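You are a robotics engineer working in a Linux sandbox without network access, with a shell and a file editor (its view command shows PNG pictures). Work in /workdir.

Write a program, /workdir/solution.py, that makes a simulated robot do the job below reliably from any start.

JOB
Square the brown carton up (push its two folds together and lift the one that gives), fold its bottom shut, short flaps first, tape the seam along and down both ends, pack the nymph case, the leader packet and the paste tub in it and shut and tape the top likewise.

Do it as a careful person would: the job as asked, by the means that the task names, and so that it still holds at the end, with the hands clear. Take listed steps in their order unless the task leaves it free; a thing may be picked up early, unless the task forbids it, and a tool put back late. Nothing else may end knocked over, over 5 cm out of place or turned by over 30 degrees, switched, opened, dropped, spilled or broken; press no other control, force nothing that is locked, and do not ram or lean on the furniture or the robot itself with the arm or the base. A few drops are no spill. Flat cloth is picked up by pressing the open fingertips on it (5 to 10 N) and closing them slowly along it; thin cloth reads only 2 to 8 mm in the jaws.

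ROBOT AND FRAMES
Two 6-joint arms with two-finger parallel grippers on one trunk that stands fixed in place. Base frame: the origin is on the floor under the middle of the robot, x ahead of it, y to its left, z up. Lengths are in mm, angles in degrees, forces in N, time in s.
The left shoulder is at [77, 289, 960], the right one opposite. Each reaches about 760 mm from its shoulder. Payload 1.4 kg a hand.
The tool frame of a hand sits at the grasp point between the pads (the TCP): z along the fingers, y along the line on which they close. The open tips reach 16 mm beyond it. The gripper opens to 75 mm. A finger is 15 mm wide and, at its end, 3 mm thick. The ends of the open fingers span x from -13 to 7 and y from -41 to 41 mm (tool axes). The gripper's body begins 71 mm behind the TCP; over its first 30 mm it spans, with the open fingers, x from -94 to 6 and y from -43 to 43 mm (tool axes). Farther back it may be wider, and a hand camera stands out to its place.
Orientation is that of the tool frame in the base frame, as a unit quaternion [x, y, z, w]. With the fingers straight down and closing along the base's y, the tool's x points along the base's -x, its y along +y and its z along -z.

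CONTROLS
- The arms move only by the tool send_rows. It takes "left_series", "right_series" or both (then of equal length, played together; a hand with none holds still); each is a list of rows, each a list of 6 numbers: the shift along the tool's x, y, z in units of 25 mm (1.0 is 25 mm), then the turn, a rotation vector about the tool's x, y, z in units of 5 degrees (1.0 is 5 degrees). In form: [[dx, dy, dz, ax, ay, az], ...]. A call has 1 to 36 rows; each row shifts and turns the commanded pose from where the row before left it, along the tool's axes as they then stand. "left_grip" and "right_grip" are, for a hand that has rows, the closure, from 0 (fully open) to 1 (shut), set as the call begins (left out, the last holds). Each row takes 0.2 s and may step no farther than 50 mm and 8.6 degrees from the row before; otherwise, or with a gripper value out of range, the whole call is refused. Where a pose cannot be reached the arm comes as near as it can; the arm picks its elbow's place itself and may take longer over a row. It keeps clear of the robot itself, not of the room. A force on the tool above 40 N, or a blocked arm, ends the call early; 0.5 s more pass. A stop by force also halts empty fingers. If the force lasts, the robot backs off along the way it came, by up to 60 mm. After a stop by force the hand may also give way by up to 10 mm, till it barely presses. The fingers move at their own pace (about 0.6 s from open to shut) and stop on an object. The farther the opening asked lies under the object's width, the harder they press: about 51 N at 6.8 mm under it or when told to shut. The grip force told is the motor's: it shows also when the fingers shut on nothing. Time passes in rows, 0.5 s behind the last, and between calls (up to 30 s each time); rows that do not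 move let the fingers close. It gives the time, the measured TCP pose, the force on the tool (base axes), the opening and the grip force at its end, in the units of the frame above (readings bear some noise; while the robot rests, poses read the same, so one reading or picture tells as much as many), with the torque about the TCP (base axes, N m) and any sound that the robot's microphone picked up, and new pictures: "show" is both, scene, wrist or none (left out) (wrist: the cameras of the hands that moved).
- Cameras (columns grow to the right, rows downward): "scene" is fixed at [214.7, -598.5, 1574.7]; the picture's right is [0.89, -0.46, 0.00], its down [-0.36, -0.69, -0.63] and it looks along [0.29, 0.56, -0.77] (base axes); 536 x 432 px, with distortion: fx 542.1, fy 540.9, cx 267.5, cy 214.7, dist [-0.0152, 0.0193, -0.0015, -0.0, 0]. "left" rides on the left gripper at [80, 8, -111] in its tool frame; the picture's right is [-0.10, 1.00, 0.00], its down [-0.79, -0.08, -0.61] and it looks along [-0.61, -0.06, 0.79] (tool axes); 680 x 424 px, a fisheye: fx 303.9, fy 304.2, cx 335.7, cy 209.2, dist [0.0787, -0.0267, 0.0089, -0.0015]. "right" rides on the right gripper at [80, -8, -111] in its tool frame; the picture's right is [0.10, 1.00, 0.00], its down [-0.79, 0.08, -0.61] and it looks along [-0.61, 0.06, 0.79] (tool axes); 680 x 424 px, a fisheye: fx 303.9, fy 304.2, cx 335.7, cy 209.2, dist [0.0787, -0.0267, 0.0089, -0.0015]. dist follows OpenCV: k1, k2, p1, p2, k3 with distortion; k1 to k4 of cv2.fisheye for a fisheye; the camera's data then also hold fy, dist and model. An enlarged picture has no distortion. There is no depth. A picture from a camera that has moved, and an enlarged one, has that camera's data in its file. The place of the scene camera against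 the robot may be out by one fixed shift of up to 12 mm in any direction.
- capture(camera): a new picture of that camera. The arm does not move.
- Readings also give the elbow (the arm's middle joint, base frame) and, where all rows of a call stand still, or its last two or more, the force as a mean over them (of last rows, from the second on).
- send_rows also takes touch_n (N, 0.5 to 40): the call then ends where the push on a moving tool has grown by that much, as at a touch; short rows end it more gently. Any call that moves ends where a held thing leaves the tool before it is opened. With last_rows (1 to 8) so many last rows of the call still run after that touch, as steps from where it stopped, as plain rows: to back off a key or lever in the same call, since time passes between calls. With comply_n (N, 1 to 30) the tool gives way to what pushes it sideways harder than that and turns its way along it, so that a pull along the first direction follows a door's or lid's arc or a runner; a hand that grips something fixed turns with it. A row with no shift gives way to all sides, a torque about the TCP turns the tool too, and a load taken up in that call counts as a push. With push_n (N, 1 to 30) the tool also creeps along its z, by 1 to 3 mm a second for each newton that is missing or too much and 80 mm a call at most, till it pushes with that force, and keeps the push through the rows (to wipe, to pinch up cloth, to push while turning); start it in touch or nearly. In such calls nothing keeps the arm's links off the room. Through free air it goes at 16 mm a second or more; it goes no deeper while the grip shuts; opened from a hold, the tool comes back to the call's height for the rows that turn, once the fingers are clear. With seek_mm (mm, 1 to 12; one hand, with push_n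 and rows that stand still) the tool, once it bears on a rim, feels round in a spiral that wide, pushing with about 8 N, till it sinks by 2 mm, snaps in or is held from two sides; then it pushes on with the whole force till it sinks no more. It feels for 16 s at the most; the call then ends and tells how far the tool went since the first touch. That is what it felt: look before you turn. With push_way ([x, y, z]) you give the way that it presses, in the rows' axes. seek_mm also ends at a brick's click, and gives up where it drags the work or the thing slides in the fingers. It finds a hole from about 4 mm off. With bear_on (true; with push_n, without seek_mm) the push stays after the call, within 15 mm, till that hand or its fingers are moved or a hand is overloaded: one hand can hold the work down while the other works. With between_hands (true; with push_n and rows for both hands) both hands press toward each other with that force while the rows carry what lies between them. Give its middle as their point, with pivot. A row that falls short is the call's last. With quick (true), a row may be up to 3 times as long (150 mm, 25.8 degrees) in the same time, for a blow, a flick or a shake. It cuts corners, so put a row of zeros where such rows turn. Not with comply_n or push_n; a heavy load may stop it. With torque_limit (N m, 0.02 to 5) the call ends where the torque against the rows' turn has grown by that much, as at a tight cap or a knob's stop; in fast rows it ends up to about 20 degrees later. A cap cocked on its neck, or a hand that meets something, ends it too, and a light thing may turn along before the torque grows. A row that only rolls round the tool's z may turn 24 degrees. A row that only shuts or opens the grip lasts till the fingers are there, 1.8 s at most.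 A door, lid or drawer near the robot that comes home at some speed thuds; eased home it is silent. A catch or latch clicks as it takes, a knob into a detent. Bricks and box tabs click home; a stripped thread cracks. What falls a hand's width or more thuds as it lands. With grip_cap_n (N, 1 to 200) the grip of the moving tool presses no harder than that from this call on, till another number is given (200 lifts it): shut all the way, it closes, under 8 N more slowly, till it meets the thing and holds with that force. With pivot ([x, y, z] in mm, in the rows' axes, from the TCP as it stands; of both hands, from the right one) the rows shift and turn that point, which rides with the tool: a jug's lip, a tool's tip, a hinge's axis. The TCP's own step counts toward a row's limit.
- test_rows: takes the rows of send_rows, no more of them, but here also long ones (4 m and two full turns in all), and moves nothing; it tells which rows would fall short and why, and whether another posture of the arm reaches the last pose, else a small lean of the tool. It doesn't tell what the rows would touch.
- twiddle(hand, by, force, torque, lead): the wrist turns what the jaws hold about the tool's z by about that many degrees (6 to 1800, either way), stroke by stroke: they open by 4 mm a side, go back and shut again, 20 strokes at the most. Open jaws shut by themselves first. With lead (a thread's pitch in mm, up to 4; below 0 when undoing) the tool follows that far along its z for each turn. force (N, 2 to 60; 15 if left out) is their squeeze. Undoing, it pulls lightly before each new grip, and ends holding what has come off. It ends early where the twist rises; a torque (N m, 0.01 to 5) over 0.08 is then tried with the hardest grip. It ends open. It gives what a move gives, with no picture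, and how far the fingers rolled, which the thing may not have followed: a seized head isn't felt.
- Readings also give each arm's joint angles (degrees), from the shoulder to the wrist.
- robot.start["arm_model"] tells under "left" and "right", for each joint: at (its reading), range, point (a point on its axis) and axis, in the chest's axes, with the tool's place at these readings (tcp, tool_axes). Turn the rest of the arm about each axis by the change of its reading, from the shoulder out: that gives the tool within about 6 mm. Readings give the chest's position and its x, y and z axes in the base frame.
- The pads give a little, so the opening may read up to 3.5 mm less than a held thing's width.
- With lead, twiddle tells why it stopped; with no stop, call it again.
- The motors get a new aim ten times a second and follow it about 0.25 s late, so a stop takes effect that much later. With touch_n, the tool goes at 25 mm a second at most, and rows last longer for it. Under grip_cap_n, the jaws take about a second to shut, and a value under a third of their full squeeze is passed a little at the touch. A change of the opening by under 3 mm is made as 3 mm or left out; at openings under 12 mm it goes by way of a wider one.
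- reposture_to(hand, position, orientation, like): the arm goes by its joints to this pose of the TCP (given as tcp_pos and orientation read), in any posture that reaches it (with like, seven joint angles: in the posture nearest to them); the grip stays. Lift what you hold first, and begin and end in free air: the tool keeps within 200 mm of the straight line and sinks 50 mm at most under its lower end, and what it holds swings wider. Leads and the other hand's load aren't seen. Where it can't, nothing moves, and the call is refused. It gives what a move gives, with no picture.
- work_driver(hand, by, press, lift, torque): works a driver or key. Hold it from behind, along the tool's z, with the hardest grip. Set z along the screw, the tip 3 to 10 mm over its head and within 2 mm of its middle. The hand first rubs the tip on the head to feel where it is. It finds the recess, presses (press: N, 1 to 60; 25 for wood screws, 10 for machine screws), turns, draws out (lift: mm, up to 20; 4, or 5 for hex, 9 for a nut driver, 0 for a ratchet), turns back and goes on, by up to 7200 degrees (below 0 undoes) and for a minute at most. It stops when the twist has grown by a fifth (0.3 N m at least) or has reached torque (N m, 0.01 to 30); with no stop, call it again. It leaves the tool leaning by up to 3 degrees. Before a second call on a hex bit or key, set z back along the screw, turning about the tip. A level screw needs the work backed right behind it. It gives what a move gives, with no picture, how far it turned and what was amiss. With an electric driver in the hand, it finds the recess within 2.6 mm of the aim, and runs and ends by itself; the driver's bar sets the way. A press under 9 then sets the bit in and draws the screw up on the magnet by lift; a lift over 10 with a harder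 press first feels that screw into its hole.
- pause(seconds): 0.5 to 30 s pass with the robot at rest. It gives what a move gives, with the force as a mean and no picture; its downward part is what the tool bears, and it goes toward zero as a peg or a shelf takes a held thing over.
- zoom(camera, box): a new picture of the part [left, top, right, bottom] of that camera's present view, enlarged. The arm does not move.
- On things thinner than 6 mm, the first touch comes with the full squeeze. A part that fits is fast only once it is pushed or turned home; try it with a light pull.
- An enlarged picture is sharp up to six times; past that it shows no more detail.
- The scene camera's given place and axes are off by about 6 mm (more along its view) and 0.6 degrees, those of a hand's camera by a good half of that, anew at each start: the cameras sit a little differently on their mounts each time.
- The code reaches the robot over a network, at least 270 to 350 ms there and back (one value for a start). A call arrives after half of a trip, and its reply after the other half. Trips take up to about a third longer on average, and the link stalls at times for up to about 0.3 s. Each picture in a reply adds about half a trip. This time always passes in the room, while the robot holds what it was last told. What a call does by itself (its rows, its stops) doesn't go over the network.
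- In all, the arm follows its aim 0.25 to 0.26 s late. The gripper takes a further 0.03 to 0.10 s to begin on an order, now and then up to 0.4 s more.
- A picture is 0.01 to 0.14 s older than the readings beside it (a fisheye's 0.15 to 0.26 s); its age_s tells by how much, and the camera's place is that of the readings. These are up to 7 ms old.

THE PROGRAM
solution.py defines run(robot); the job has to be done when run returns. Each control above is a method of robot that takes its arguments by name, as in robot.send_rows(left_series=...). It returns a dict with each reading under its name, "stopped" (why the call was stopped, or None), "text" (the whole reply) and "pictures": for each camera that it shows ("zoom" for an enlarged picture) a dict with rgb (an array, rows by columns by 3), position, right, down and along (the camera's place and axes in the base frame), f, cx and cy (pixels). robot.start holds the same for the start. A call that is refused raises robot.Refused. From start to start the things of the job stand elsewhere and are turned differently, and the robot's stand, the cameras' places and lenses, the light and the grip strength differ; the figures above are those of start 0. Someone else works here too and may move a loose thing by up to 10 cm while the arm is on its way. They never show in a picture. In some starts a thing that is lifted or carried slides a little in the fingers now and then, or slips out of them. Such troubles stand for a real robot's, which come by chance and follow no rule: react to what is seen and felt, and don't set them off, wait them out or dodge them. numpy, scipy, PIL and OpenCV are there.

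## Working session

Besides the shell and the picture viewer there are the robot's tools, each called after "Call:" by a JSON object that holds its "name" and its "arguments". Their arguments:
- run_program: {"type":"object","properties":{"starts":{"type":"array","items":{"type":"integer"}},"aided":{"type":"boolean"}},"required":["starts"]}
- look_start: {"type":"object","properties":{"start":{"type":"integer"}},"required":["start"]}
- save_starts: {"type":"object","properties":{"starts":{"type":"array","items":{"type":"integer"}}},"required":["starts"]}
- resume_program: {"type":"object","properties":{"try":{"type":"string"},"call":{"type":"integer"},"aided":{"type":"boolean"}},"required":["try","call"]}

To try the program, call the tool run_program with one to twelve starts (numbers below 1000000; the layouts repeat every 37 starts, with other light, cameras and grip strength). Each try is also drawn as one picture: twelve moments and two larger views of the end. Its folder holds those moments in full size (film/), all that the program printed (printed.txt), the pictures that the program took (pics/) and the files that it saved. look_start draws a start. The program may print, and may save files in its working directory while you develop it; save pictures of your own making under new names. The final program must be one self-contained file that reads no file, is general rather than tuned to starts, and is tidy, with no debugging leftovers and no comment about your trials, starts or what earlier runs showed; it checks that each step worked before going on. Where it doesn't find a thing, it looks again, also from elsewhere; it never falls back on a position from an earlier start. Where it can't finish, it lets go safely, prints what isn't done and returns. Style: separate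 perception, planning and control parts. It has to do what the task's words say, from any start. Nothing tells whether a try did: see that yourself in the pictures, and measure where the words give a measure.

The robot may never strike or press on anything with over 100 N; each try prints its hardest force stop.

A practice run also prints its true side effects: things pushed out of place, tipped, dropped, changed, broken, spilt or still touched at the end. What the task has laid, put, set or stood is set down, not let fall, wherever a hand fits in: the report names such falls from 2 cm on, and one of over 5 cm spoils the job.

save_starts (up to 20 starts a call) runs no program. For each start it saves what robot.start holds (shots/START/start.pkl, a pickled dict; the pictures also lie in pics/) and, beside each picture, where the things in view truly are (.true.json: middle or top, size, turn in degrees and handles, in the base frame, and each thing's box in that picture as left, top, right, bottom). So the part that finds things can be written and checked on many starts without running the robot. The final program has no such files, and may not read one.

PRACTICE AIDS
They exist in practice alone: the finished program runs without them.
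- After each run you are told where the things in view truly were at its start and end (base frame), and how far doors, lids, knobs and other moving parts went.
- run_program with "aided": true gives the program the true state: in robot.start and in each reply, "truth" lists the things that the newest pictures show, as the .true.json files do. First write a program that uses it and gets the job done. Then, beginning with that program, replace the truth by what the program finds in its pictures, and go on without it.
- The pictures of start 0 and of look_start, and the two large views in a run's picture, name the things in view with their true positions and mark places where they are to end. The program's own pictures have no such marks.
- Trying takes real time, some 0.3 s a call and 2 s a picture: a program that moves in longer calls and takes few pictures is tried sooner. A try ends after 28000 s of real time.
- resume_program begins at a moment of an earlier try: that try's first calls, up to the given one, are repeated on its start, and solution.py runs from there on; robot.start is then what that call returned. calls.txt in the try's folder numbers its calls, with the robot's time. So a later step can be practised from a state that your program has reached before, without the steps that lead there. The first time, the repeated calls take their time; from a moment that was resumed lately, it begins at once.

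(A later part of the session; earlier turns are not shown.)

View /workdir/view/a.png

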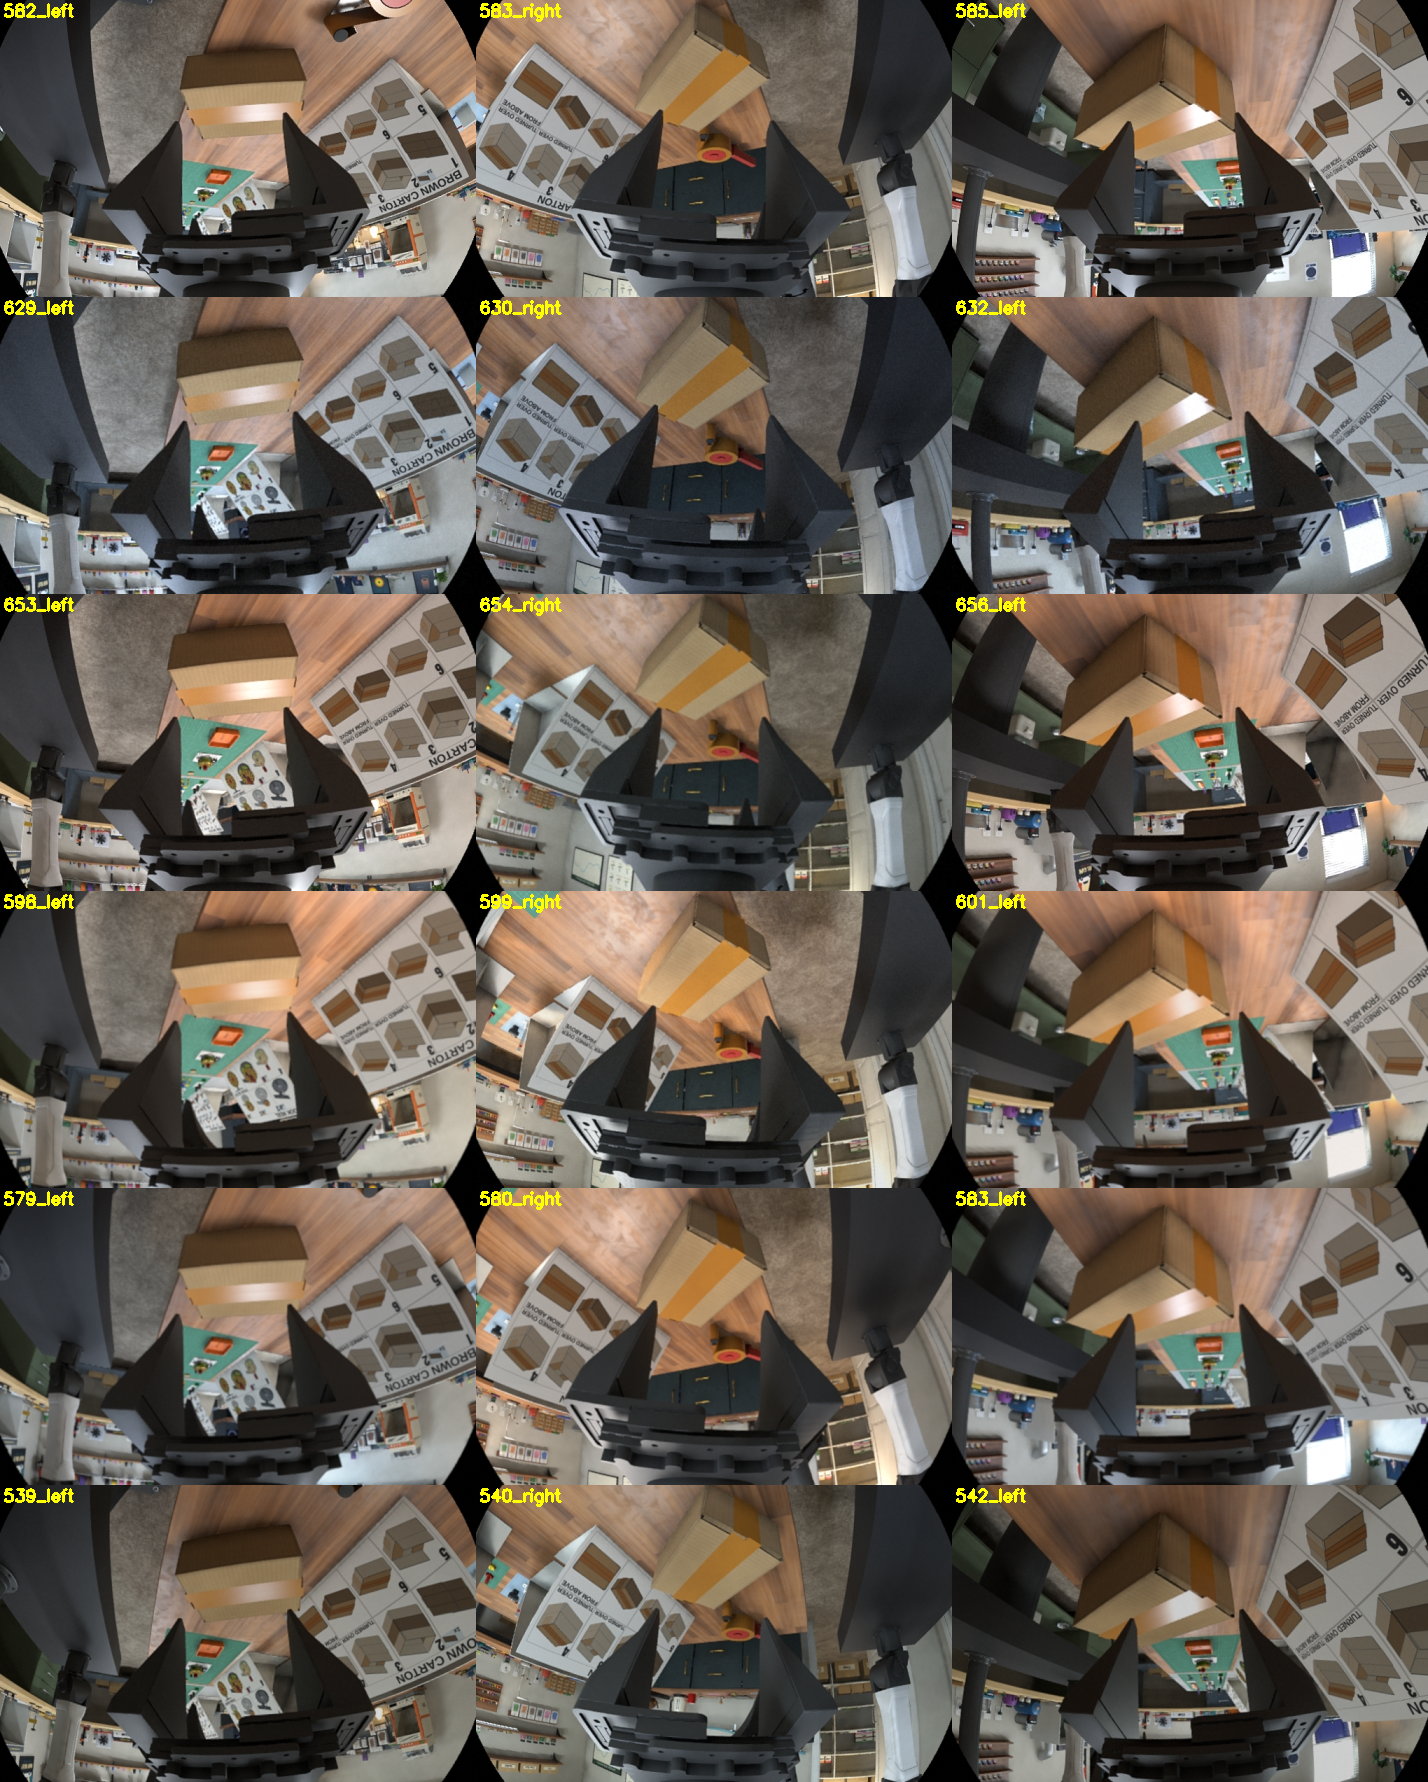

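Call:
{"name": "run_program", "arguments": {"starts": [367,368,369,307,319,325]}}

```text
start 367: the program ran to its end; ended at 1392 s after 619 calls; force stops 0; side effects: none; picture: runs/103_start367/film.png
truly, at the start (base frame, mm): nymph case middle [733.0, -157.0, 743.0], turned -100.0 degrees; brown carton inside top [477.0, 252.0, 803.0], turned -88.0 degrees; leader packet middle [545.0, -88.0, 744.0], turned 62.0 degrees; paste tub middle [456.0, -47.0, 746.0], turned -73.0 degrees; brown carton front bottom flap middle [436.0, 250.0, 732.0], turned to 0.0 degrees (shut 90.0, open 0.0); brown carton left bottom flap middle [438.0, 280.0, 738.0], turned to 0.0 degrees (shut 90.0, open 0.0); brown carton back bottom flap middle [441.0, 110.0, 741.0], turned to 0.0 degrees (shut 90.0, open 0.0); brown carton right bottom flap middle [447.0, 80.0, 734.0], turned to -0.0 degrees (shut 90.0, open 0.0); brown carton left wall middle [516.0, 283.0, 738.0], turned to 2.0 degrees (shut 90.0, open 0.0); brown carton back wall middle [523.0, 114.0, 741.0], turned to 178.0 degrees (shut 90.0, open 0.0); brown carton right wall middle [524.0, 83.0, 734.0], turned to 2.0 degrees (shut 90.0, open 0.0); brown carton left top flap middle [593.0, 287.0, 738.0], turned to 0.0 degrees (shut 90.0, open 0.0); brown carton front top flap middle [598.0, 257.0, 732.0], turned to 0.0 degrees (shut 90.0, open 0.0); spool nut middle [560.0, -455.0, 775.0], turned -90.0 degrees; brown carton back top flap middle [604.0, 117.0, 741.0], turned to 0.0 degrees (shut 90.0, open 0.0); reel spool middle [560.0, -455.0, 759.0], turned -130.0 degrees
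truly, at the end (base frame, mm): brown carton middle [415.0, 73.0, 777.0], turned 27.0 degrees; spool nut middle [560.0, -455.0, 775.0], turned -90.0 degrees; reel spool middle [560.0, -455.0, 759.0], turned -130.0 degrees; reel frame middle [566.0, -455.0, 754.0], turned -90.0 degrees; brown carton front top flap middle [431.0, 42.0, 823.0], turned to 90.4 degrees (shut 90.0, open 0.0); scrap tray middle [560.0, -255.0, 741.0], turned -87.0 degrees; brown carton left top flap middle [391.0, -18.0, 816.0], turned to 94.7 degrees (shut 90.0, open 0.0); brown carton left wall middle [360.0, -36.0, 777.0], turned to 87.4 degrees (shut 90.0, open 0.0); red tape gun middle [575.0, 524.0, 759.0], turned -11.0 degrees
truly, parts that move: brown carton front bottom flap turns from 90 (shut) to 0 (open) degrees: 0 at the start, -8.6 to 90.4 on the way, 90 at the end; brown carton left bottom flap turns from 90 (shut) to 0 (open) degrees: 0 at the start, 0 to 150.6 on the way, 89.7 at the end; brown carton back bottom flap turns from 90 (shut) to 0 (open) degrees: 0 at the start, -15.6 to 90.4 on the way, 90 at the end; brown carton right bottom flap turns from 90 (shut) to 0 (open) degrees: -0 at the start, -0 to 149 on the way, 89.7 at the end; brown carton left wall turns from 90 (shut) to 0 (open) degrees: 2 at the start, 2 to 135 on the way, 87.4 at the end; brown carton back wall turns from 90 (shut) to 0 (open) degrees: 178 at the start, 45 to 178 on the way, 92.6 at the end; brown carton right wall turns from 90 (shut) to 0 (open) degrees: 2 at the start, 2 to 135 on the way, 87.4 at the end; brown carton left top flap turns from 90 (shut) to 0 (open) degrees: 0 at the start, 0 to 156.8 on the way, 94.7 at the end
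The carton is packed, shut and taped at both ends.

start 368: the program ran to its end; ended at 1285 s after 564 calls; force stops 0; side effects: none; picture: runs/103_start368/film.png
truly, at the start (base frame, mm): brown carton middle [456.0, 203.0, 732.0], turned -78.0 degrees; nymph case middle [584.0, -111.0, 743.0], turned -35.0 degrees; brown carton inside top [417.0, 195.0, 803.0], turned -78.0 degrees; leader packet middle [456.0, -172.0, 744.0], turned -152.0 degrees; paste tub middle [592.0, -225.0, 746.0], turned -179.0 degrees; brown carton left bottom flap middle [374.0, 216.0, 738.0], turned to 0.0 degrees (shut 90.0, open 0.0); brown carton front bottom flap middle [376.0, 186.0, 732.0], turned to 0.0 degrees (shut 90.0, open 0.0); brown carton back bottom flap middle [405.0, 49.0, 741.0], turned to 0.0 degrees (shut 90.0, open 0.0); brown carton left wall middle [450.0, 232.0, 738.0], turned to 2.0 degrees (shut 90.0, open 0.0); brown carton right bottom flap middle [415.0, 21.0, 734.0], turned to -0.0 degrees (shut 90.0, open 0.0); brown carton back wall middle [484.0, 66.0, 741.0], turned to 178.0 degrees (shut 90.0, open 0.0); brown carton right wall middle [491.0, 36.0, 734.0], turned to 2.0 degrees (shut 90.0, open 0.0); brown carton left top flap middle [525.0, 248.0, 738.0], turned to 0.0 degrees (shut 90.0, open 0.0); brown carton front top flap middle [535.0, 219.0, 732.0], turned to 0.0 degrees (shut 90.0, open 0.0); brown carton back top flap middle [564.0, 82.0, 741.0], turned to 0.0 degrees (shut 90.0, open 0.0); spool nut middle [560.0, -555.0, 775.0], turned -90.0 degrees
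truly, at the end (base frame, mm): brown carton middle [403.0, 81.0, 777.0], turned 31.0 degrees; brown carton inside top [440.0, 19.0, 738.0], turned 31.0 degrees; scrap tray middle [560.0, -355.0, 741.0], turned -87.0 degrees; spool nut middle [560.0, -555.0, 775.0], turned -90.0 degrees; brown carton front top flap middle [422.0, 50.0, 823.0], turned to 90.3 degrees (shut 90.0, open 0.0); red tape gun middle [576.0, 431.0, 759.0], turned 14.0 degrees; reel spool middle [560.0, -555.0, 759.0], turned -130.0 degrees; brown carton left top flap middle [385.0, -12.0, 818.0], turned to 92.2 degrees (shut 90.0, open 0.0); brown carton left wall middle [356.0, -32.0, 777.0], turned to 87.2 degrees (shut 90.0, open 0.0); reel frame middle [566.0, -555.0, 754.0], turned -90.0 degrees
truly, parts that move: brown carton left bottom flap turns from 90 (shut) to 0 (open) degrees: 0 at the start, 0 to 150.7 on the way, 89.7 at the end; brown carton front bottom flap turns from 90 (shut) to 0 (open) degrees: 0 at the start, -3.3 to 90.4 on the way, 90 at the end; brown carton back bottom flap turns from 90 (shut) to 0 (open) degrees: 0 at the start, -17.5 to 90.4 on the way, 90 at the end; brown carton left wall turns from 90 (shut) to 0 (open) degrees: 2 at the start, 2 to 135 on the way, 87.2 at the end; brown carton right bottom flap turns from 90 (shut) to 0 (open) degrees: -0 at the start, -0 to 148.5 on the way, 89.7 at the end; brown carton back wall turns from 90 (shut) to 0 (open) degrees: 178 at the start, 45 to 178 on the way, 92.8 at the end; brown carton right wall turns from 90 (shut) to 0 (open) degrees: 2 at the start, 2 to 135 on the way, 87.2 at the end; brown carton left top flap turns from 90 (shut) to 0 (open) degrees: 0 at the start, 0 to 152.1 on the way, 92.2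 at the end
The carton is packed, shut and taped at both ends.

start 369: the program ran to its end; ended at 1411 s after 602 calls; force stops 0; side effects: fr scrap was pushed out of place; picture: runs/103_start369/film.png
truly, at the start (base frame, mm): nymph case middle [711.0, -206.0, 743.0], turned -44.0 degrees; brown carton inside top [440.0, 249.0, 803.0], turned -85.0 degrees; leader packet middle [480.0, -164.0, 744.0], turned 118.0 degrees; paste tub middle [412.0, -42.0, 746.0], turned -14.0 degrees; brown carton left bottom flap middle [400.0, 276.0, 738.0], turned to 0.0 degrees (shut 90.0, open 0.0); brown carton front bottom flap middle [399.0, 246.0, 732.0], turned to 0.0 degrees (shut 90.0, open 0.0); brown carton back bottom flap middle [410.0, 106.0, 741.0], turned to 0.0 degrees (shut 90.0, open 0.0); brown carton left wall middle [477.0, 283.0, 738.0], turned to 2.0 degrees (shut 90.0, open 0.0); brown carton right bottom flap middle [417.0, 77.0, 734.0], turned to -0.0 degrees (shut 90.0, open 0.0); brown carton back wall middle [491.0, 113.0, 741.0], turned to 178.0 degrees (shut 90.0, open 0.0); spool nut middle [560.0, -505.0, 775.0], turned -90.0 degrees; brown carton left top flap middle [554.0, 289.0, 738.0], turned to 0.0 degrees (shut 90.0, open 0.0); brown carton right wall middle [494.0, 83.0, 734.0], turned to 2.0 degrees (shut 90.0, open 0.0); reel spool middle [560.0, -505.0, 759.0], turned -130.0 degrees; brown carton front top flap middle [561.0, 260.0, 732.0], turned to 0.0 degrees (shut 90.0, open 0.0); reel frame middle [566.0, -505.0, 754.0], turned -90.0 degrees
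truly, at the end (base frame, mm): brown carton middle [403.0, 82.0, 777.0], turned 29.0 degrees; brown carton inside top [438.0, 19.0, 738.0], turned 29.0 degrees; spool nut middle [560.0, -505.0, 775.0], turned -90.0 degrees; reel spool middle [560.0, -505.0, 759.0], turned -130.0 degrees; brown carton front top flap middle [420.0, 51.0, 823.0], turned to 90.3 degrees (shut 90.0, open 0.0); reel frame middle [566.0, -505.0, 754.0], turned -90.0 degrees; red tape gun middle [575.0, 496.0, 759.0], turned 1.0 degrees; brown carton left top flap middle [382.0, -11.0, 819.0], turned to 90.8 degrees (shut 90.0, open 0.0); brown carton left wall middle [352.0, -30.0, 777.0], turned to 87.7 degrees (shut 90.0, open 0.0)
truly, parts that move: brown carton left bottom flap turns from 90 (shut) to 0 (open) degrees: 0 at the start, 0 to 157 on the way, 89.7 at the end; brown carton front bottom flap turns from 90 (shut) to 0 (open) degrees: 0 at the start, -3.1 to 90.5 on the way, 90 at the end; brown carton back bottom flap turns from 90 (shut) to 0 (open) degrees: 0 at the start, -20.5 to 90.4 on the way, 90 at the end; brown carton left wall turns from 90 (shut) to 0 (open) degrees: 2 at the start, 2 to 135 on the way, 87.7 at the end; brown carton right bottom flap turns from 90 (shut) to 0 (open) degrees: -0 at the start, -0 to 148.4 on the way, 89.7 at the end; brown carton back wall turns from 90 (shut) to 0 (open) degrees: 178 at the start, 45 to 178 on the way, 92.3 at the end; brown carton left top flap turns from 90 (shut) to 0 (open) degrees: 0 at the start, -1.4 to 146.5 on the way, 90.8 at the end; brown carton right wall turns from 90 (shut) to 0 (open) degrees: 2 at the start, 2 to 135 on the way, 87.7 at the end
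The carton is packed, shut and taped at both ends.

start 307: the program ran to its end; ended at 1289 s after 560 calls; force stops 0; side effects: none; picture: runs/103_start307/film.png
truly, at the start (base frame, mm): brown carton middle [390.0, 297.0, 732.0], turned -80.0 degrees; nymph case middle [524.0, 7.0, 743.0], turned 94.0 degrees; brown carton inside top [351.0, 290.0, 803.0], turned -80.0 degrees; leader packet middle [388.0, -159.0, 744.0], turned 59.0 degrees; paste tub middle [369.0, -15.0, 746.0], turned 108.0 degrees; spool nut middle [510.0, -455.0, 775.0], turned -90.0 degrees; reel spool middle [510.0, -455.0, 759.0], turned -130.0 degrees; reel frame middle [516.0, -455.0, 754.0], turned -90.0 degrees; brown carton left bottom flap middle [309.0, 314.0, 738.0], turned to 0.0 degrees (shut 90.0, open 0.0); brown carton front bottom flap middle [310.0, 283.0, 732.0], turned to 0.0 degrees (shut 90.0, open 0.0); brown carton left wall middle [385.0, 327.0, 738.0], turned to 2.0 degrees (shut 90.0, open 0.0); brown carton back bottom flap middle [334.0, 145.0, 741.0], turned to 0.0 degrees (shut 90.0, open 0.0); scrap tray middle [510.0, -255.0, 741.0], turned -87.0 degrees; brown carton back wall middle [415.0, 159.0, 741.0], turned to 178.0 degrees (shut 90.0, open 0.0); brown carton right bottom flap middle [344.0, 116.0, 734.0], turned to -0.0 degrees (shut 90.0, open 0.0); brown carton left top flap middle [461.0, 340.0, 738.0], turned to 0.0 degrees (shut 90.0, open 0.0)
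truly, at the end (base frame, mm): brown carton middle [373.0, 92.0, 777.0], turned 29.0 degrees; spool nut middle [510.0, -455.0, 775.0], turned -90.0 degrees; reel spool middle [510.0, -455.0, 759.0], turned -130.0 degrees; reel frame middle [516.0, -455.0, 754.0], turned -90.0 degrees; scrap tray middle [510.0, -255.0, 741.0], turned -87.0 degrees; brown carton front top flap middle [390.0, 60.0, 823.0], turned to 90.3 degrees (shut 90.0, open 0.0); red tape gun middle [502.0, 545.0, 759.0], turned -5.0 degrees; brown carton right top flap middle [469.0, 61.0, 817.0], turned to 94.0 degrees (shut 90.0, open 0.0); brown carton left top flap middle [352.0, 0.0, 818.0], turned to 91.6 degrees (shut 90.0, open 0.0); brown carton left wall middle [322.0, -19.0, 777.0], turned to 87.2 degrees (shut 90.0, open 0.0)
truly, parts that move: brown carton left bottom flap turns from 90 (shut) to 0 (open) degrees: 0 at the start, 0 to 160.6 on the way, 89.9 at the end; brown carton front bottom flap turns from 90 (shut) to 0 (open) degrees: 0 at the start, -4.8 to 90.5 on the way, 90 at the end; brown carton left wall turns from 90 (shut) to 0 (open) degrees: 2 at the start, 2 to 135 on the way, 87.2 at the end; brown carton back bottom flap turns from 90 (shut) to 0 (open) degrees: 0 at the start, -17 to 90.1 on the way, 90 at the end; brown carton back wall turns from 90 (shut) to 0 (open) degrees: 178 at the start, 45 to 178 on the way, 92.8 at the end; brown carton right bottom flap turns from 90 (shut) to 0 (open) degrees: -0 at the start, -0 to 143.7 on the way, 89.7 at the end; brown carton left top flap turns from 90 (shut) to 0 (open) degrees: 0 at the start, 0 to 151.4 on the way, 91.6 at the end; brown carton front top flap turns from 90 (shut) to 0 (open) degrees: 0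 at the start, -11.9 to 90.4 on the way, 90.3 at the end
The carton is packed, shut and taped at both ends.

start 319: the program ran to its end; ended at 1344 s after 585 calls; force stops 0; side effects: none; picture: runs/103_start319/film.png
truly, at the start (base frame, mm): brown carton middle [370.0, 237.0, 732.0], turned -100.0 degrees; nymph case middle [349.0, -96.0, 743.0], turned -26.0 degrees; brown carton inside top [331.0, 244.0, 803.0], turned -100.0 degrees; leader packet middle [498.0, -118.0, 744.0], turned -70.0 degrees; paste tub middle [239.0, -94.0, 746.0], turned 105.0 degrees; brown carton left bottom flap middle [298.0, 280.0, 738.0], turned to 0.0 degrees (shut 90.0, open 0.0); brown carton front bottom flap middle [290.0, 251.0, 732.0], turned to 0.0 degrees (shut 90.0, open 0.0); brown carton left wall middle [375.0, 267.0, 738.0], turned to 2.0 degrees (shut 90.0, open 0.0); brown carton right bottom flap middle [265.0, 82.0, 734.0], turned to -0.0 degrees (shut 90.0, open 0.0); brown carton back bottom flap middle [266.0, 113.0, 741.0], turned to 0.0 degrees (shut 90.0, open 0.0); brown carton back wall middle [346.0, 99.0, 741.0], turned to 178.0 degrees (shut 90.0, open 0.0); brown carton left top flap middle [451.0, 254.0, 738.0], turned to 0.0 degrees (shut 90.0, open 0.0); brown carton front top flap middle [450.0, 224.0, 732.0], turned to 0.0 degrees (shut 90.0, open 0.0); brown carton back top flap middle [427.0, 86.0, 741.0], turned to 0.0 degrees (shut 90.0, open 0.0); red tape gun middle [394.0, 457.0, 759.0], turned -1.0 degrees; scrap tray middle [410.0, -305.0, 741.0], turned -87.0 degrees
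truly, at the end (base frame, mm): brown carton middle [313.0, 117.0, 777.0], turned 38.0 degrees; brown carton inside top [357.0, 60.0, 738.0], turned 38.0 degrees; spool nut middle [410.0, -505.0, 775.0], turned -90.0 degrees; red tape gun middle [392.0, 462.0, 759.0], turned 0.0 degrees; reel spool middle [410.0, -505.0, 759.0], turned -130.0 degrees; scrap tray middle [410.0, -305.0, 741.0], turned -87.0 degrees; reel frame middle [416.0, -505.0, 754.0], turned -90.0 degrees; brown carton front top flap middle [335.0, 89.0, 823.0], turned to 90.6 degrees (shut 90.0, open 0.0); brown carton right top flap middle [412.0, 101.0, 817.0], turned to 93.2 degrees (shut 90.0, open 0.0); brown carton right wall middle [439.0, 124.0, 777.0], turned to 87.9 degrees (shut 90.0, open 0.0); brown carton back top flap middle [383.0, 35.0, 823.0], turned to 90.5 degrees (shut 90.0, open 0.0); brown carton front bottom flap middle [335.0, 89.0, 732.0], turned to 90.0 degrees (shut 90.0, open 0.0); brown carton left top flap middle [306.0, 22.0, 814.0], turned to 98.3 degrees (shut 90.0, open 0.0); brook reel leaflet middle [649.0, -505.0, 863.0], turned -90.0 degrees
truly, parts that move: brown carton left bottom flap turns from 90 (shut) to 0 (open) degrees: 0 at the start, 0 to 148.6 on the way, 89.7 at the end; brown carton front bottom flap turns from 90 (shut) to 0 (open) degrees: 0 at the start, -5.5 to 90.4 on the way, 90 at the end; brown carton left wall turns from 90 (shut) to 0 (open) degrees: 2 at the start, 2 to 135 on the way, 87.9 at the end; brown carton right bottom flap turns from 90 (shut) to 0 (open) degrees: -0 at the start, -0 to 153.1 on the way, 89.8 at the end; brown carton back bottom flap turns from 90 (shut) to 0 (open) degrees: 0 at the start, -18.3 to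 90.4 on the way, 90 at the end; brown carton back wall turns from 90 (shut) to 0 (open) degrees: 178 at the start, 45 to 178 on the way, 92.1 at the end; brown carton left top flap turns from 90 (shut) to 0 (open) degrees: 0 at the start, 0 to 162.1 on the way, 98.3 at the end; brown carton front top flap turns from 90 (shut) to 0 (open) degrees: 0 at the start, -12.2 to 90.7 on the way, 90.6 at the end
The carton is packed, shut and taped at both ends.

start 325: the program ran to its end; ended at 1262 s after 551 calls; force stops 0; side effects: none; picture: runs/103_start325/film.png
truly, at the start (base frame, mm): nymph case middle [619.0, -238.0, 743.0], turned 62.0 degrees; brown carton inside top [420.0, 136.0, 803.0], turned -110.0 degrees; leader packet middle [348.0, -236.0, 744.0], turned 14.0 degrees; paste tub middle [327.0, -136.0, 746.0], turned 88.0 degrees; brown carton left bottom flap middle [395.0, 177.0, 738.0], turned to 0.0 degrees (shut 90.0, open 0.0); brown carton front bottom flap middle [381.0, 150.0, 732.0], turned to 0.0 degrees (shut 90.0, open 0.0); brown carton left wall middle [468.0, 151.0, 738.0], turned to 2.0 degrees (shut 90.0, open 0.0); brown carton back bottom flap middle [334.0, 18.0, 741.0], turned to 0.0 degrees (shut 90.0, open 0.0); brown carton back wall middle [410.0, -9.0, 741.0], turned to 178.0 degrees (shut 90.0, open 0.0); brown carton left top flap middle [540.0, 125.0, 738.0], turned to 0.0 degrees (shut 90.0, open 0.0); brown carton right bottom flap middle [327.0, -11.0, 734.0], turned to -0.0 degrees (shut 90.0, open 0.0); brown carton front top flap middle [534.0, 95.0, 732.0], turned to 0.0 degrees (shut 90.0, open 0.0); brown carton right wall middle [400.0, -38.0, 734.0], turned to 2.0 degrees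 (shut 90.0, open 0.0); brown carton back top flap middle [487.0, -37.0, 741.0], turned to 0.0 degrees (shut 90.0, open 0.0); red tape gun middle [554.0, 392.0, 759.0], turned -6.0 degrees; carton leaflet middle [695.0, 71.0, 863.0], turned -91.0 degrees
truly, at the end (base frame, mm): brown carton middle [343.0, 93.0, 777.0], turned 33.0 degrees; scrap tray middle [460.0, -405.0, 741.0], turned -87.0 degrees; spool nut middle [460.0, -605.0, 775.0], turned -90.0 degrees; brown carton front top flap middle [363.0, 64.0, 823.0], turned to 90.5 degrees (shut 90.0, open 0.0); reel spool middle [460.0, -605.0, 759.0], turned -130.0 degrees; brown carton right top flap middle [442.0, 71.0, 817.0], turned to 93.8 degrees (shut 90.0, open 0.0); red tape gun middle [558.0, 384.0, 759.0], turned -9.0 degrees; reel frame middle [466.0, -605.0, 754.0], turned -90.0 degrees; brown carton right wall middle [471.0, 91.0, 777.0], turned to 87.2 degrees (shut 90.0, open 0.0); brown carton left top flap middle [330.0, 0.0, 815.0], turned to 96.0 degrees (shut 90.0, open 0.0); brown carton left wall middle [301.0, -21.0, 777.0], turned to 87.2 degrees (shut 90.0, open 0.0); brown carton front bottom flap middle [363.0, 64.0, 732.0], turned to 90.0 degrees (shut 90.0, open 0.0); brown carton back top flap middle [408.0, 7.0, 823.0], turned to 90.4 degrees (shut 90.0, open 0.0)
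truly, parts that move: brown carton left bottom flap turns from 90 (shut) to 0 (open) degrees: 0 at the start, 0 to 158.9 on the way, 89.9 at the end; brown carton front bottom flap turns from 90 (shut) to 0 (open) degrees: 0 at the start, -3.6 to 90.5 on the way, 90 at the end; brown carton left wall turns from 90 (shut) to 0 (open) degrees: 2 at the start, 2 to 135 on the way, 87.2 at the end; brown carton back bottom flap turns from 90 (shut) to 0 (open) degrees: 0 at the start, -18.5 to 90 on the way, 90 at the end; brown carton back wall turns from 90 (shut) to 0 (open) degrees: 178 at the start, 45 to 178 on the way, 92.8 at the end; brown carton left top flap turns from 90 (shut) to 0 (open) degrees: 0 at the start, 0 to 158.5 on the way, 96 at the end; brown carton right bottom flap turns from 90 (shut) to 0 (open) degrees: -0 at the start, -0 to 151.2 on the way, 89.7 at the end; brown carton front top flap turns from 90 (shut) to 0 (open) degrees: 0 at the start, -12.1 to 90.5 on the way, 90.5 at the end
The carton is packed, shut and taped at both ends.
```

View /workdir/runs/103_start369/film.png

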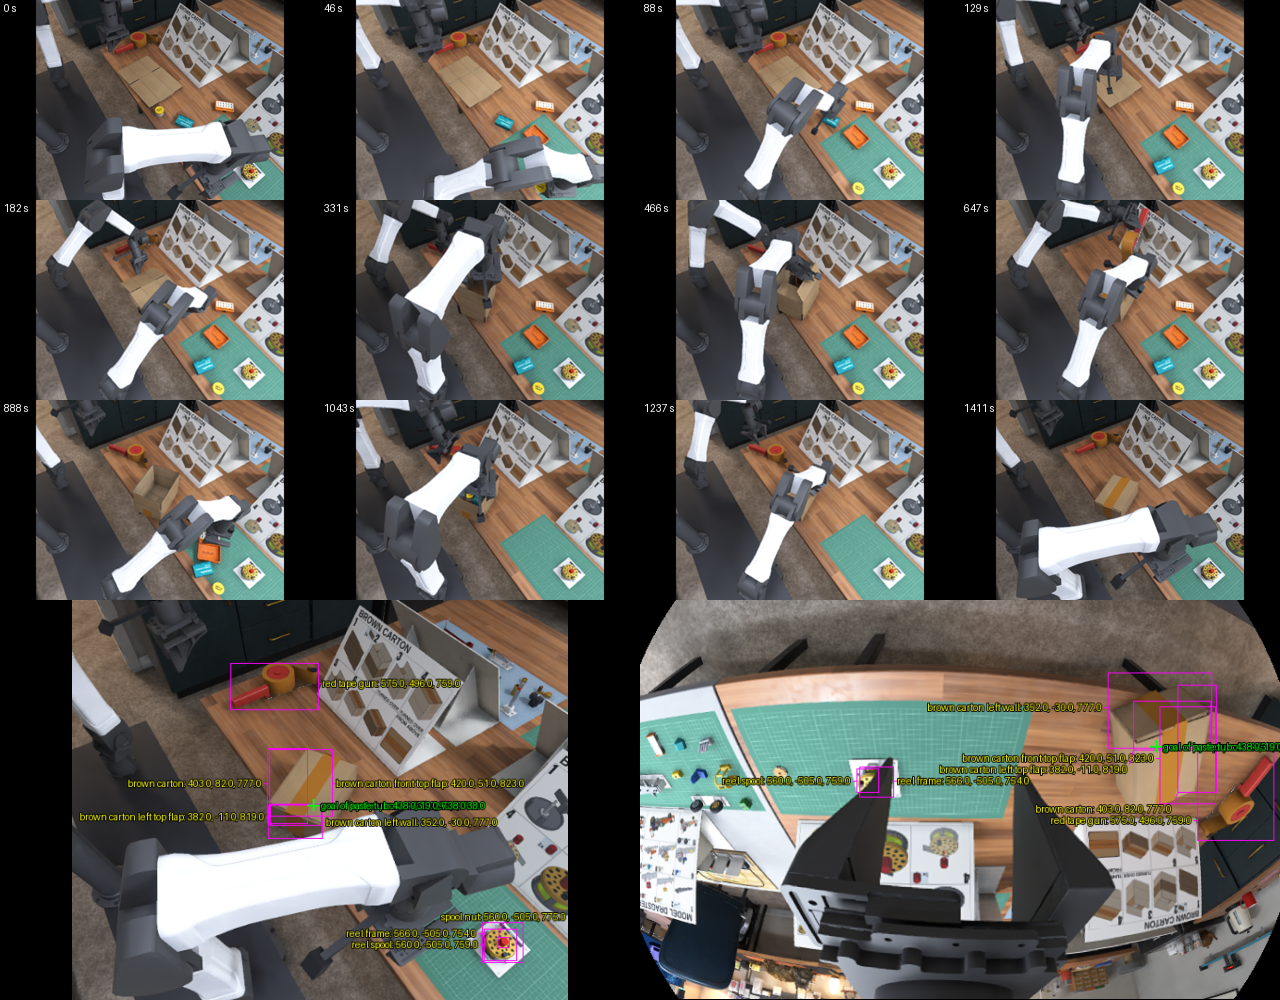

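```bash
cd /workdir; sed -n 1,290p dev/job.py | grep -v '#DEV'
```

```text
# ---------------------------------------------------------------- control: the steps of the job

SHUT = {h: 1.0 for h in HANDS}


def closure(width):
    return float(np.clip(1 - width / 75, 0, 1))


class Bench:
    """Knows where things are and looks again when they are needed."""

    def __init__(self, rig):
        self.rig = rig
        self.ground = self.flat = self.gun = self.carton = self.spot = None
        self.items, self.views = {}, []

    def watch(self, poses):
        with contextlib.suppress(Stuck):
            self.rig.travel(poses, {h: 0.0 for h in poses})
            for hand in poses:
                self.rig.anchor(hand)
        return [self.rig.view(h) for h in poses]

    def overview(self, stations, hands=HANDS):
        return [view for station in stations for view in self.watch({h: surveying(h, *station) for h in hands})]

    def survey(self):
        views, found = [], dict.fromkeys(LOOKS)
        for stations in OVERVIEWS:
            views += self.overview(stations)
            found = {name: find(views, name, guess) for name, guess in found.items()}
            missing = [name for name, T in found.items() if T is None]
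            if not missing:
                break
        else:
            raise Stuck(f'the {missing[0]} is not to be seen')
        self.ground = Ground(views, found)
        self.flat, self.gun, self.items = found.pop(FLAT), found.pop(GUN), found
        self.spot = work_spot(self.ground.edge, self.ground.back)

    def gun_footprint(self):
        return apply(self.gun, GUN_OUTLINE)[:, :2]

    def see(self, what, finder, target, hands=HANDS):
        """Looks at a place, then from elsewhere, then over the whole table, till the finder gives a result."""
        looks = [(self.watch, poses) for poses in viewpoints(hands, target)]
        for look, *how in looks + [(self.overview, stations, hands) for stations in OVERVIEWS]:
            self.views = look(*how)
            found = finder(self.views)
            if found is not None:
                return found
        raise Stuck(f'the {what} is not to be seen')

    def see_lying(self, name, guess, hands):
        return self.see(name, lambda views: find(views, name, guess), apply(guess, MIDDLE[name]), hands)

    def see_flat(self):
        self.flat = self.see_lying(FLAT, self.flat, HANDS)
        return self.flat

    def see_gun(self):
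        self.gun = self.see_lying(GUN, self.gun, ('left',))
        return self.gun

    def see_item(self, name):
        self.items[name] = self.see_lying(name, self.items[name], ('right',))
        return self.items[name]

    def see_squared(self):
        """Tells whether the flat carton has become a tube."""
        tube = Carton(lying_tube(self.flat))
        found = self.see('carton', lambda views: fit_carton(views, tube) or find(views, FLAT, self.flat), pos(tube.pose) + 30 * Z)
        if isinstance(found, Carton):
            self.flat, self.carton = None, found
        return self.flat is None

    def see_carton(self, *others, **changes):
        """Finds the carton as it should be after these changes, or else in one of the other states."""
        guesses = self.carton._replace(**changes), *others

        def finder(views):
            return next(filter(None, (fit_carton(views, guess) for guess in guesses)), None)

        self.carton = self.see('carton', finder, pos(guesses[0].pose) + 30 * Z)
        return self.carton

    def see_tape(self):
        """The share of the near end, the seam and the far end that shows tape, once the carton has been seen."""
        C = self.carton.pose
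        behind = watching('left', apply(C, (HALF_LONG, 0, 20)), heading(C[:3, 0]) - 125, 55, 260)
        return tape_seen(self.views + self.watch({'left': behind}), self.carton)

    def room(self, points, beside=()):
        """How far these points lie from the table's edge and from all that stands on it but the things named."""
        others = [footprint(A, SIZE[n]) for n, A in self.items.items() if n not in beside]
        if self.flat is not None and 'carton' not in beside:
            others.append(footprint(self.flat, FLAT_SIZE))
        if self.carton is not None:
            others.append(footprint(self.carton.pose, (220, 160)))
        return min([self.ground.room(points)] + [distance(points, other) for other in others])


class Items:
    """Handles the three items with the right hand."""

    def __init__(self, rig, bench):
        self.rig, self.bench = rig, bench
        self.held = None

    def outline(self, name):
        return footprint(self.bench.items[name], SIZE[name])

    def way_in(self, name, beside):
        """The way for dragging an item, which keeps off the mat's edge if it can."""
        def room(points):
            return min(self.bench.room(points, beside), 8 if self.bench.ground.on_mat(points) else 99)

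        return drag_way(name, self.bench.items[name], room)

    def drag_nearer(self, name):
        """Draws an item that is too far to grasp toward the arm, with the fingertips on its top."""
        rig, A = self.rig, self.bench.items[name]
        v = self.way_in(name, [name])
        v /= math.ceil(np.linalg.norm(v) / 150)
        rig.travel({'right': drag_pose(name, A, v, 60)}, {'right': 1})
        rig.settle({'right': drag_pose(name, A, v, 15)})
        rig.drag({'right': [drag_pose(name, shifted(A, t * v), v) for t in np.linspace(0, 1, 7)]}, 7)
        self.bench.items[name] = shifted(A, v)

    def pick(self, name, offset=0.0):
        """Takes an item; returns the hand's pose in the item's frame."""
        rig, bench, width = self.rig, self.bench, SIZE[name][1]
        A = bench.see_item(name)
        for _ in range(8):
            G = item_grasp(name, A, offset)
            if G is None:
                self.drag_nearer(name)
                A = bench.see_item(name)
                continue
            rig.travel({'right': up(G, 60)}, {'right': 0})
            rig.settle({'right': up(G, 45)}, tries=1)
            seen = find([rig.view('right')], name, A)
            if seen is None:
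                rig.lift('right', 80)
                A = bench.see_item(name)
                continue
            moved, A = gap(A, seen), seen
            bench.items[name] = A
            if moved[0] > 20 or moved[1] > 15 or item_grasp(name, A, offset) is None:
                continue
            G = A @ min(item_grasps(name, offset), key=lambda T: gap(A @ T, G)[1])
            rig.settle({'right': up(G, 22)}, tries=1)
            if not rig.go('right', G, step=10) and abs(rig.grip('right', 1, 25) - width) < 6:
                rig.go('right', up(G, 45), step=15)
                if self.holding(name):
                    self.held = name, A, inv(A) @ G
                    return inv(A) @ G
            rig.grip('right', 0)
            rig.lift('right', 70)
            A = bench.see_item(name)
        raise Stuck(f'the {name} could not be picked up')

    def holding(self, name):
        return abs(self.rig.width('right') - SIZE[name][1]) < 6

    def carry(self, name, *stations):
        """Carries the held item through these poses; tells whether it is still held."""
        for T in stations:
            self.rig.go('right', *by_joints('right', self.rig.aim('right'), T), step=25)
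            if not self.holding(name):
                self.bench.items[name][:2, 3] = tip_of(self.rig.pose('right'))[:2]
                self.held = None
                self.rig.lift('right', 40)
                return False
        return True

    def place_for(self, name, zone, grasp):
        """A place outside the zone for an item, and the room round it."""
        def room(points):
            return min(self.bench.room(points, [name]), distance(points, zone))

        return free_place(name, self.bench.items[name], grasp, room)

    def set_down(self, name, B, grasp):
        rig = self.rig
        if self.carry(name, up(B @ grasp, 45)):
            rig.settle({'right': up(B @ grasp, 15)}, tries=1)
            rig.go('right', up(B @ grasp, -3), step=8)
            self.bench.items[name], self.held = B, None
            rig.grip('right', 0)
            rig.go('right', up(B @ grasp, 45))
            rig.lift('right', 35)

    def put_down(self):
        if self.held:
            self.set_down(*self.held)

    def set_aside(self, name, zone):
        grasp = self.pick(name)
        B, _ = self.place_for(name, zone, grasp)
        self.set_down(name, B, grasp)

    def clear(self, zone):
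        """Brings all items within reach, but away from where the carton will be handled."""
        bench, items, moved = self.bench, self.bench.items, set()
        for _ in range(22):
            names = sorted(items, key=lambda n: np.linalg.norm(pos(items[n]) - shoulder('right')))
            grasps = {n: item_grasp(n, items[n], STOWAGE[n][0]) for n in names}
            near, far = [n for n in names if grasps[n] is not None], [n for n in names if grasps[n] is None]
            needed = [zone]
            for k, n in enumerate(far):
                v = self.way_in(n, near + far[:k + 1])
                needed += [self.outline(n) + t * v[:2] for t in np.linspace(0, 1, 6)]
            needed = np.vstack(needed)
            blocking = [n for n in near if distance(self.outline(n), needed) < 12]
            if blocking:
                name = blocking[0]
                if self.place_for(name, needed, inv(items[name]) @ grasps[name])[1] < 18:
                    name = next((n for n in near if n != name and n not in moved), name)
                self.set_aside(name, needed)
                moved.add(name)
            elif far:
                name = far[0]
                bench.see_item(name)
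                self.drag_nearer(name)
            else:
                return
            bench.see_item(name)
        raise Stuck('the items could not be brought within reach and out of the way')

    def lower(self, name):
        """Lowers the held item into the carton; tells whether it has come to rest there or has left the fingers."""
        rig, bench = self.rig, self.bench
        depth = STOWAGE[name][3] + SIZE[name][2] - GRIP_DEPTH
        rig.settle({'right': stowing_pose(name, bench.carton.pose, 150)}, tries=1, step=15)
        bench.carton = follow_carton(rig.view('right'), bench.carton)[0] or bench.carton
        C = bench.carton.pose
        if not rig.go('right', *[stowing_pose(name, C, z) for z in (150, 110, 66)], step=15, touch_n=14):
            rig.settle({'right': stowing_pose(name, C, 66)})
            if not rig.go('right', *[stowing_pose(name, C, z) for z in (30, depth + 10)], step=10, touch_n=14):
                self.centre(C)
                rig.touch('right', -16 * Z, 5)
        return rig.tip('right', C)[2] < depth + 30 or not self.holding(name)

    def centre(self, C):
        """Makes up for the joints' friction, so that the item stays clear of the short flaps' swing."""
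        rig = self.rig
        for _ in range(3):
            off = rig.tip('right', C)[0]
            if abs(off) > 3:
                rig.go('right', pressing('right', rig.aim('right'), -off / 6 * C[:3, 0]), step=8)

    def leave_inside(self, name):
        """Lets go and withdraws upward; tells whether the item lies in the carton."""
        rig, carton, set_down = self.rig, self.bench.carton, self.holding(name)
        tip, self.held = rig.tip('right', carton.pose), None
        if np.linalg.norm(tip[:2]) > 150:
            return False
        rig.grip('right', closure(SIZE[name][1] + 10))
        rig.go('right', *[stowing_pose(name, carton.pose, z) for z in (30, 100, 150) if z > min(tip[2], 140)], step=20)
        return set_down or lies_inside(rig.view('right'), carton, name)

    def stow(self, name):
        """Lays an item on the carton's middle strip, which the short flaps leave free."""
        rig, bench, packed = self.rig, self.bench, False
        for _ in range(4):
            C = bench.carton.pose
            rig.travel({'left': parked('left')})
            grasp = self.pick(name, STOWAGE[name][0])
            over = stowing_pose(name, C, 150)
            beside = [reachable('right', tip_at(vec(C[0, 3] + 5, C[1, 3] - 195, z), rig.aim('right')[:3, :3]))
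                      for z in (TABLE + 75, tip_of(over)[2])]
            if not self.carry(name, *beside, over) or any(self.lower(name) for _ in range(3)):
                packed = self.leave_inside(name)
            elif self.carry(name, over, *beside[::-1]):
                self.set_down(name, bench.items[name], grasp)
            if not packed:
                rig.lift('right', max(0.0, over[2, 3] - rig.aim('right')[2, 3]))
            bench.see_carton()
            if packed:
                del bench.items[name]
                return
        raise Stuck(f'the {name} could not be packed')


class Gun:
```

```bash
cd /workdir && R=runs/103_start369; awk '$0 ~ /./' $R/calls.txt | sed -n '1,3p'; grep -n "" $R/calls.txt | awk -F: '{print}' | sed -n '385,500p' | cut -c1-150
```

```text
1 4.0 s send_rows
2 4.5 s capture
3 5.2 s capture
385:385 921.9 s send_rows
386:386 923.4 s send_rows
387:387 925.0 s send_rows
388:388 927.9 s send_rows
389:389 932.1 s send_rows
390:390 933.2 s reposture_to
391:391 933.6 s capture
392:392 934.2 s capture
393:393 938.9 s send_rows
394:394 943.1 s send_rows
395:395 943.5 s capture
396:396 946.5 s send_rows
397:397 947.6 s send_rows
398:398 948.7 s send_rows
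399:399 949.1 s capture
400:400 950.7 s send_rows
401:401 952.2 s send_rows
402:402 954.5 s send_rows
403:403 956.1 s send_rows
404:404 960.2 s send_rows
405:405 962.7 s send_rows
406:406 968.6 s send_rows
407:407 969.7 s send_rows
408:408 970.1 s capture
409:409 975.3 s send_rows
410:410 976.4 s send_rows
411:411 979.9 s send_rows
412:412 981.6 s send_rows
413:413 983.0 s send_rows
414:414 985.7 s send_rows
415:415 988.6 s send_rows
416:416 989.7 s reposture_to
417:417 990.1 s capture
418:418 990.7 s capture
419:419 995.6 s send_rows
420:420 999.7 s send_rows
421:421 1000.1 s capture
422:422 1003.1 s send_rows
423:423 1004.2 s send_rows
424:424 1005.3 s send_rows
425:425 1005.7 s capture
426:426 1007.3 s send_rows
427:427 1008.8 s send_rows
428:428 1011.5 s send_rows
429:429 1013.0 s send_rows
430:430 1017.1 s send_rows
431:431 1019.6 s send_rows
432:432 1023.8 s send_rows
433:433 1024.9 s send_rows
434:434 1025.3 s capture
435:435 1030.3 s send_rows
436:436 1033.5 s send_rows
437:437 1035.2 s send_rows
438:438 1036.5 s send_rows
439:439 1039.2 s send_rows
440:440 1043.5 s send_rows
441:441 1044.6 s reposture_to
442:442 1045.0 s capture
443:443 1045.6 s capture
444:444 1051.9 s send_rows
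445:445 1054.0 s send_rows
446:446 1055.2 s send_rows
447:447 1056.9 s send_rows
448:448 1059.5 s send_rows
449:449 1060.6 s send_rows
450:450 1064.0 s send_rows
451:451 1068.2 s send_rows
452:452 1068.6 s capture
453:453 1069.3 s capture
454:454 1073.9 s send_rows
455:455 1075.8 s send_rows
456:456 1076.9 s send_rows
457:457 1085.2 s send_rows
458:458 1086.9 s send_rows
459:459 1107.7 s pause
460:460 1110.5 s send_rows
461:461 1112.2 s send_rows
462:462 1114.8 s send_rows
463:463 1115.2 s capture
464:464 1115.8 s capture
465:465 1122.0 s send_rows
466:466 1123.7 s send_rows
467:467 1125.6 s send_rows
468:468 1126.7 s send_rows
469:469 1128.4 s send_rows
470:470 1129.5 s send_rows
471:471 1130.6 s send_rows
472:472 1135.0 s send_rows
473:473 1137.6 s send_rows
474:474 1140.8 s send_rows
475:475 1146.8 s pause
476:476 1149.1 s send_rows
477:477 1153.2 s send_rows
478:478 1153.7 s capture
479:479 1154.3 s capture
480:480 1160.5 s send_rows
481:481 1161.8 s send_rows
482:482 1162.9 s send_rows
483:483 1167.5 s send_rows
484:484 1171.0 s send_rows
485:485 1176.9 s pause
486:486 1179.4 s send_rows
487:487 1183.6 s send_rows
488:488 1184.0 s capture
489:489 1184.6 s capture
490:490 1190.9 s send_rows
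491:491 1193.0 s send_rows
492:492 1194.1 s send_rows
493:493 1195.8 s send_rows
494:494 1198.2 s send_rows
495:495 1199.5 s send_rows
496:496 1203.0 s send_rows
497:497 1207.2 s send_rows
498:498 1207.5 s capture
499:499 1208.1 s capture
500:500 1214.4 s send_rows
```

```bash
cd /workdir && cat pv.py; cat t221.py | head -30; ls runs/103_start369/pics/*.png | xargs -n1 basename | tr '\n' ' '
```

```text
"""Views from the pictures of a run of the final build."""
import sys, json, glob, os, numpy as np, cv2
src=''.join(open(f'dev/{n}.py').read()+'\n' for n in 'head geo things cam shapes fit eyes plan'.split())
src=''.join(l for l in src.splitlines(True) if '#DEV' not in l or 'CONTRAST' in l or 'FITS' in l)
CONTRAST=[]; FITS=[]
def log(*a): pass
exec(src)
def mount(hand):
    s=SIDE[hand]
    R=np.column_stack([(-0.10*s,1,0),(-0.79,-0.08*s,-0.61),(-0.61,-0.06*s,0.79)])
    return pose((80,8*s,-111),Rotation.from_matrix(R).as_matrix())
def pview(run,name,cal,width=75):
    p=json.load(open(f'runs/{run}/pics/{name}.json')); p['rgb']=cv2.imread(f'runs/{run}/pics/{name}.png')[:,:,::-1].copy()
    hand=name.split('_')[1]
    cam=pose(p['position'],Rotation.from_matrix(np.column_stack([p[k] for k in ('right','down','along')])).as_matrix())
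    v=View(p,cam@inv(mount(hand)),hand,width,cal); v.rgb=p['rgb']; v.name=name
    return v
from pv import *
np.set_printoptions(precision=1,suppress=True,linewidth=200)
cal=Calibration(); R='098_start221'
def sh(K): return None if K is None else (pos(K.pose).round(1),round(heading(K.pose[:3,0]),1),K.params()[3:].round())
K=Carton(placed(453,19,ON_BOTTOM,31),0,(0,0),(-8,-8),90)
ims=[]
for names,w in ((('388_left','389_right'),75),(('399_left','400_right'),75),(('417_right',),54),(('425_left','426_right'),75),(('443_right',),51),(('453_left','454_right'),75),(('471_right',),44),(('481_left','482_right'),75)):
    vs=[pview(R,n,cal,w) for n in names]
    if len(vs)>1: K=fit_carton(vs,K); f=FITS[-1]; print(names,sh(K),round(f.share,2))
    else:
        K2,f=follow_carton(vs[0],K); print(names,sh(K2),round(f.share,2),f.errors.round(1),f.expected.round(1),'tip',apply(inv(K2.pose),tip_of(cal.corrected('right',vs[0].tcp))))
        v=vs[0]; im=cv2.resize(v.rgb[:,:,::-1].copy(),None,fx=2,fy=2)
        o=f.outlines(4)[0]; p,_=o.image(f.shape(f.params)[0],f.camera(0))
        for q in p: cv2.circle(im,tuple(int(2*c+1) for c in q),1,(0,255,0),-1)
        for z,c in ((-18,(0,0,255)),(11,(255,0,255))):
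            for q in v.project(apply(K2.pose,[(x,y,z) for x in (-27,27) for y in range(-70,71,5)]),f.camera(0)): cv2.circle(im,tuple(int(2*c+1) for c in q),1,c,-1)
        ims.append(im[0:600,250:1100])
cv2.imwrite('view/a.png',np.hstack(ims[1:]))
000_left.png 000_right.png 000_scene.png 002_left.png 003_right.png 006_left.png 007_right.png 010_left.png 011_right.png 014_right.png 019_right.png 034_right.png 037_right.png 041_right.png 046_right.png 057_right.png 062_right.png 077_right.png 080_left.png 081_right.png 096_left.png 097_right.png 130_left.png 131_right.png 146_left.png 147_right.png 150_left.png 152_left.png 156_left.png 167_left.png 179_left.png 180_right.png 190_left.png 191_right.png 202_left.png 203_right.png 217_left.png 218_right.png 228_left.png 229_right.png 239_left.png 240_right.png 242_left.png 248_left.png 249_right.png 253_left.png 262_right.png 264_right.png 274_right.png 277_right.png 280_right.png 283_right.png 285_right.png 287_right.png 289_right.png 291_right.png 293_right.png 297_right.png 299_right.png 321_left.png 322_right.png 324_left.png 335_left.png 336_right.png 349_left.png 350_right.png 360_left.png 361_right.png 364_right.png 368_right.png 371_right.png 375_right.png 378_right.png 381_right.png 390_right.png 399_right.png 407_right.png 415_right.png 420_right.png 429_right.png 439_left.png 440_right.png 444_right.png 448_right.png 457_right.png 467_left.png 468_right.png 471_right.png 475_right.png 484_right.png 493_left.png 494_right.png 503_left.png 504_right.png 515_left.png 516_right.png 530_left.png 531_right.png 541_left.png 542_right.png 551_left.png 552_right.png 554_left.png 559_left.png 560_right.png 565_left.png 574_right.png 577_right.png 587_right.png 590_right.png 592_right.png 595_right.png 597_right.png 599_right.png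 601_right.png 604_right.png 606_right.png 610_right.png 612_right.png 632_left.png 633_right.png 635_left.png 637_left.png 642_left.png 652_left.png 
```

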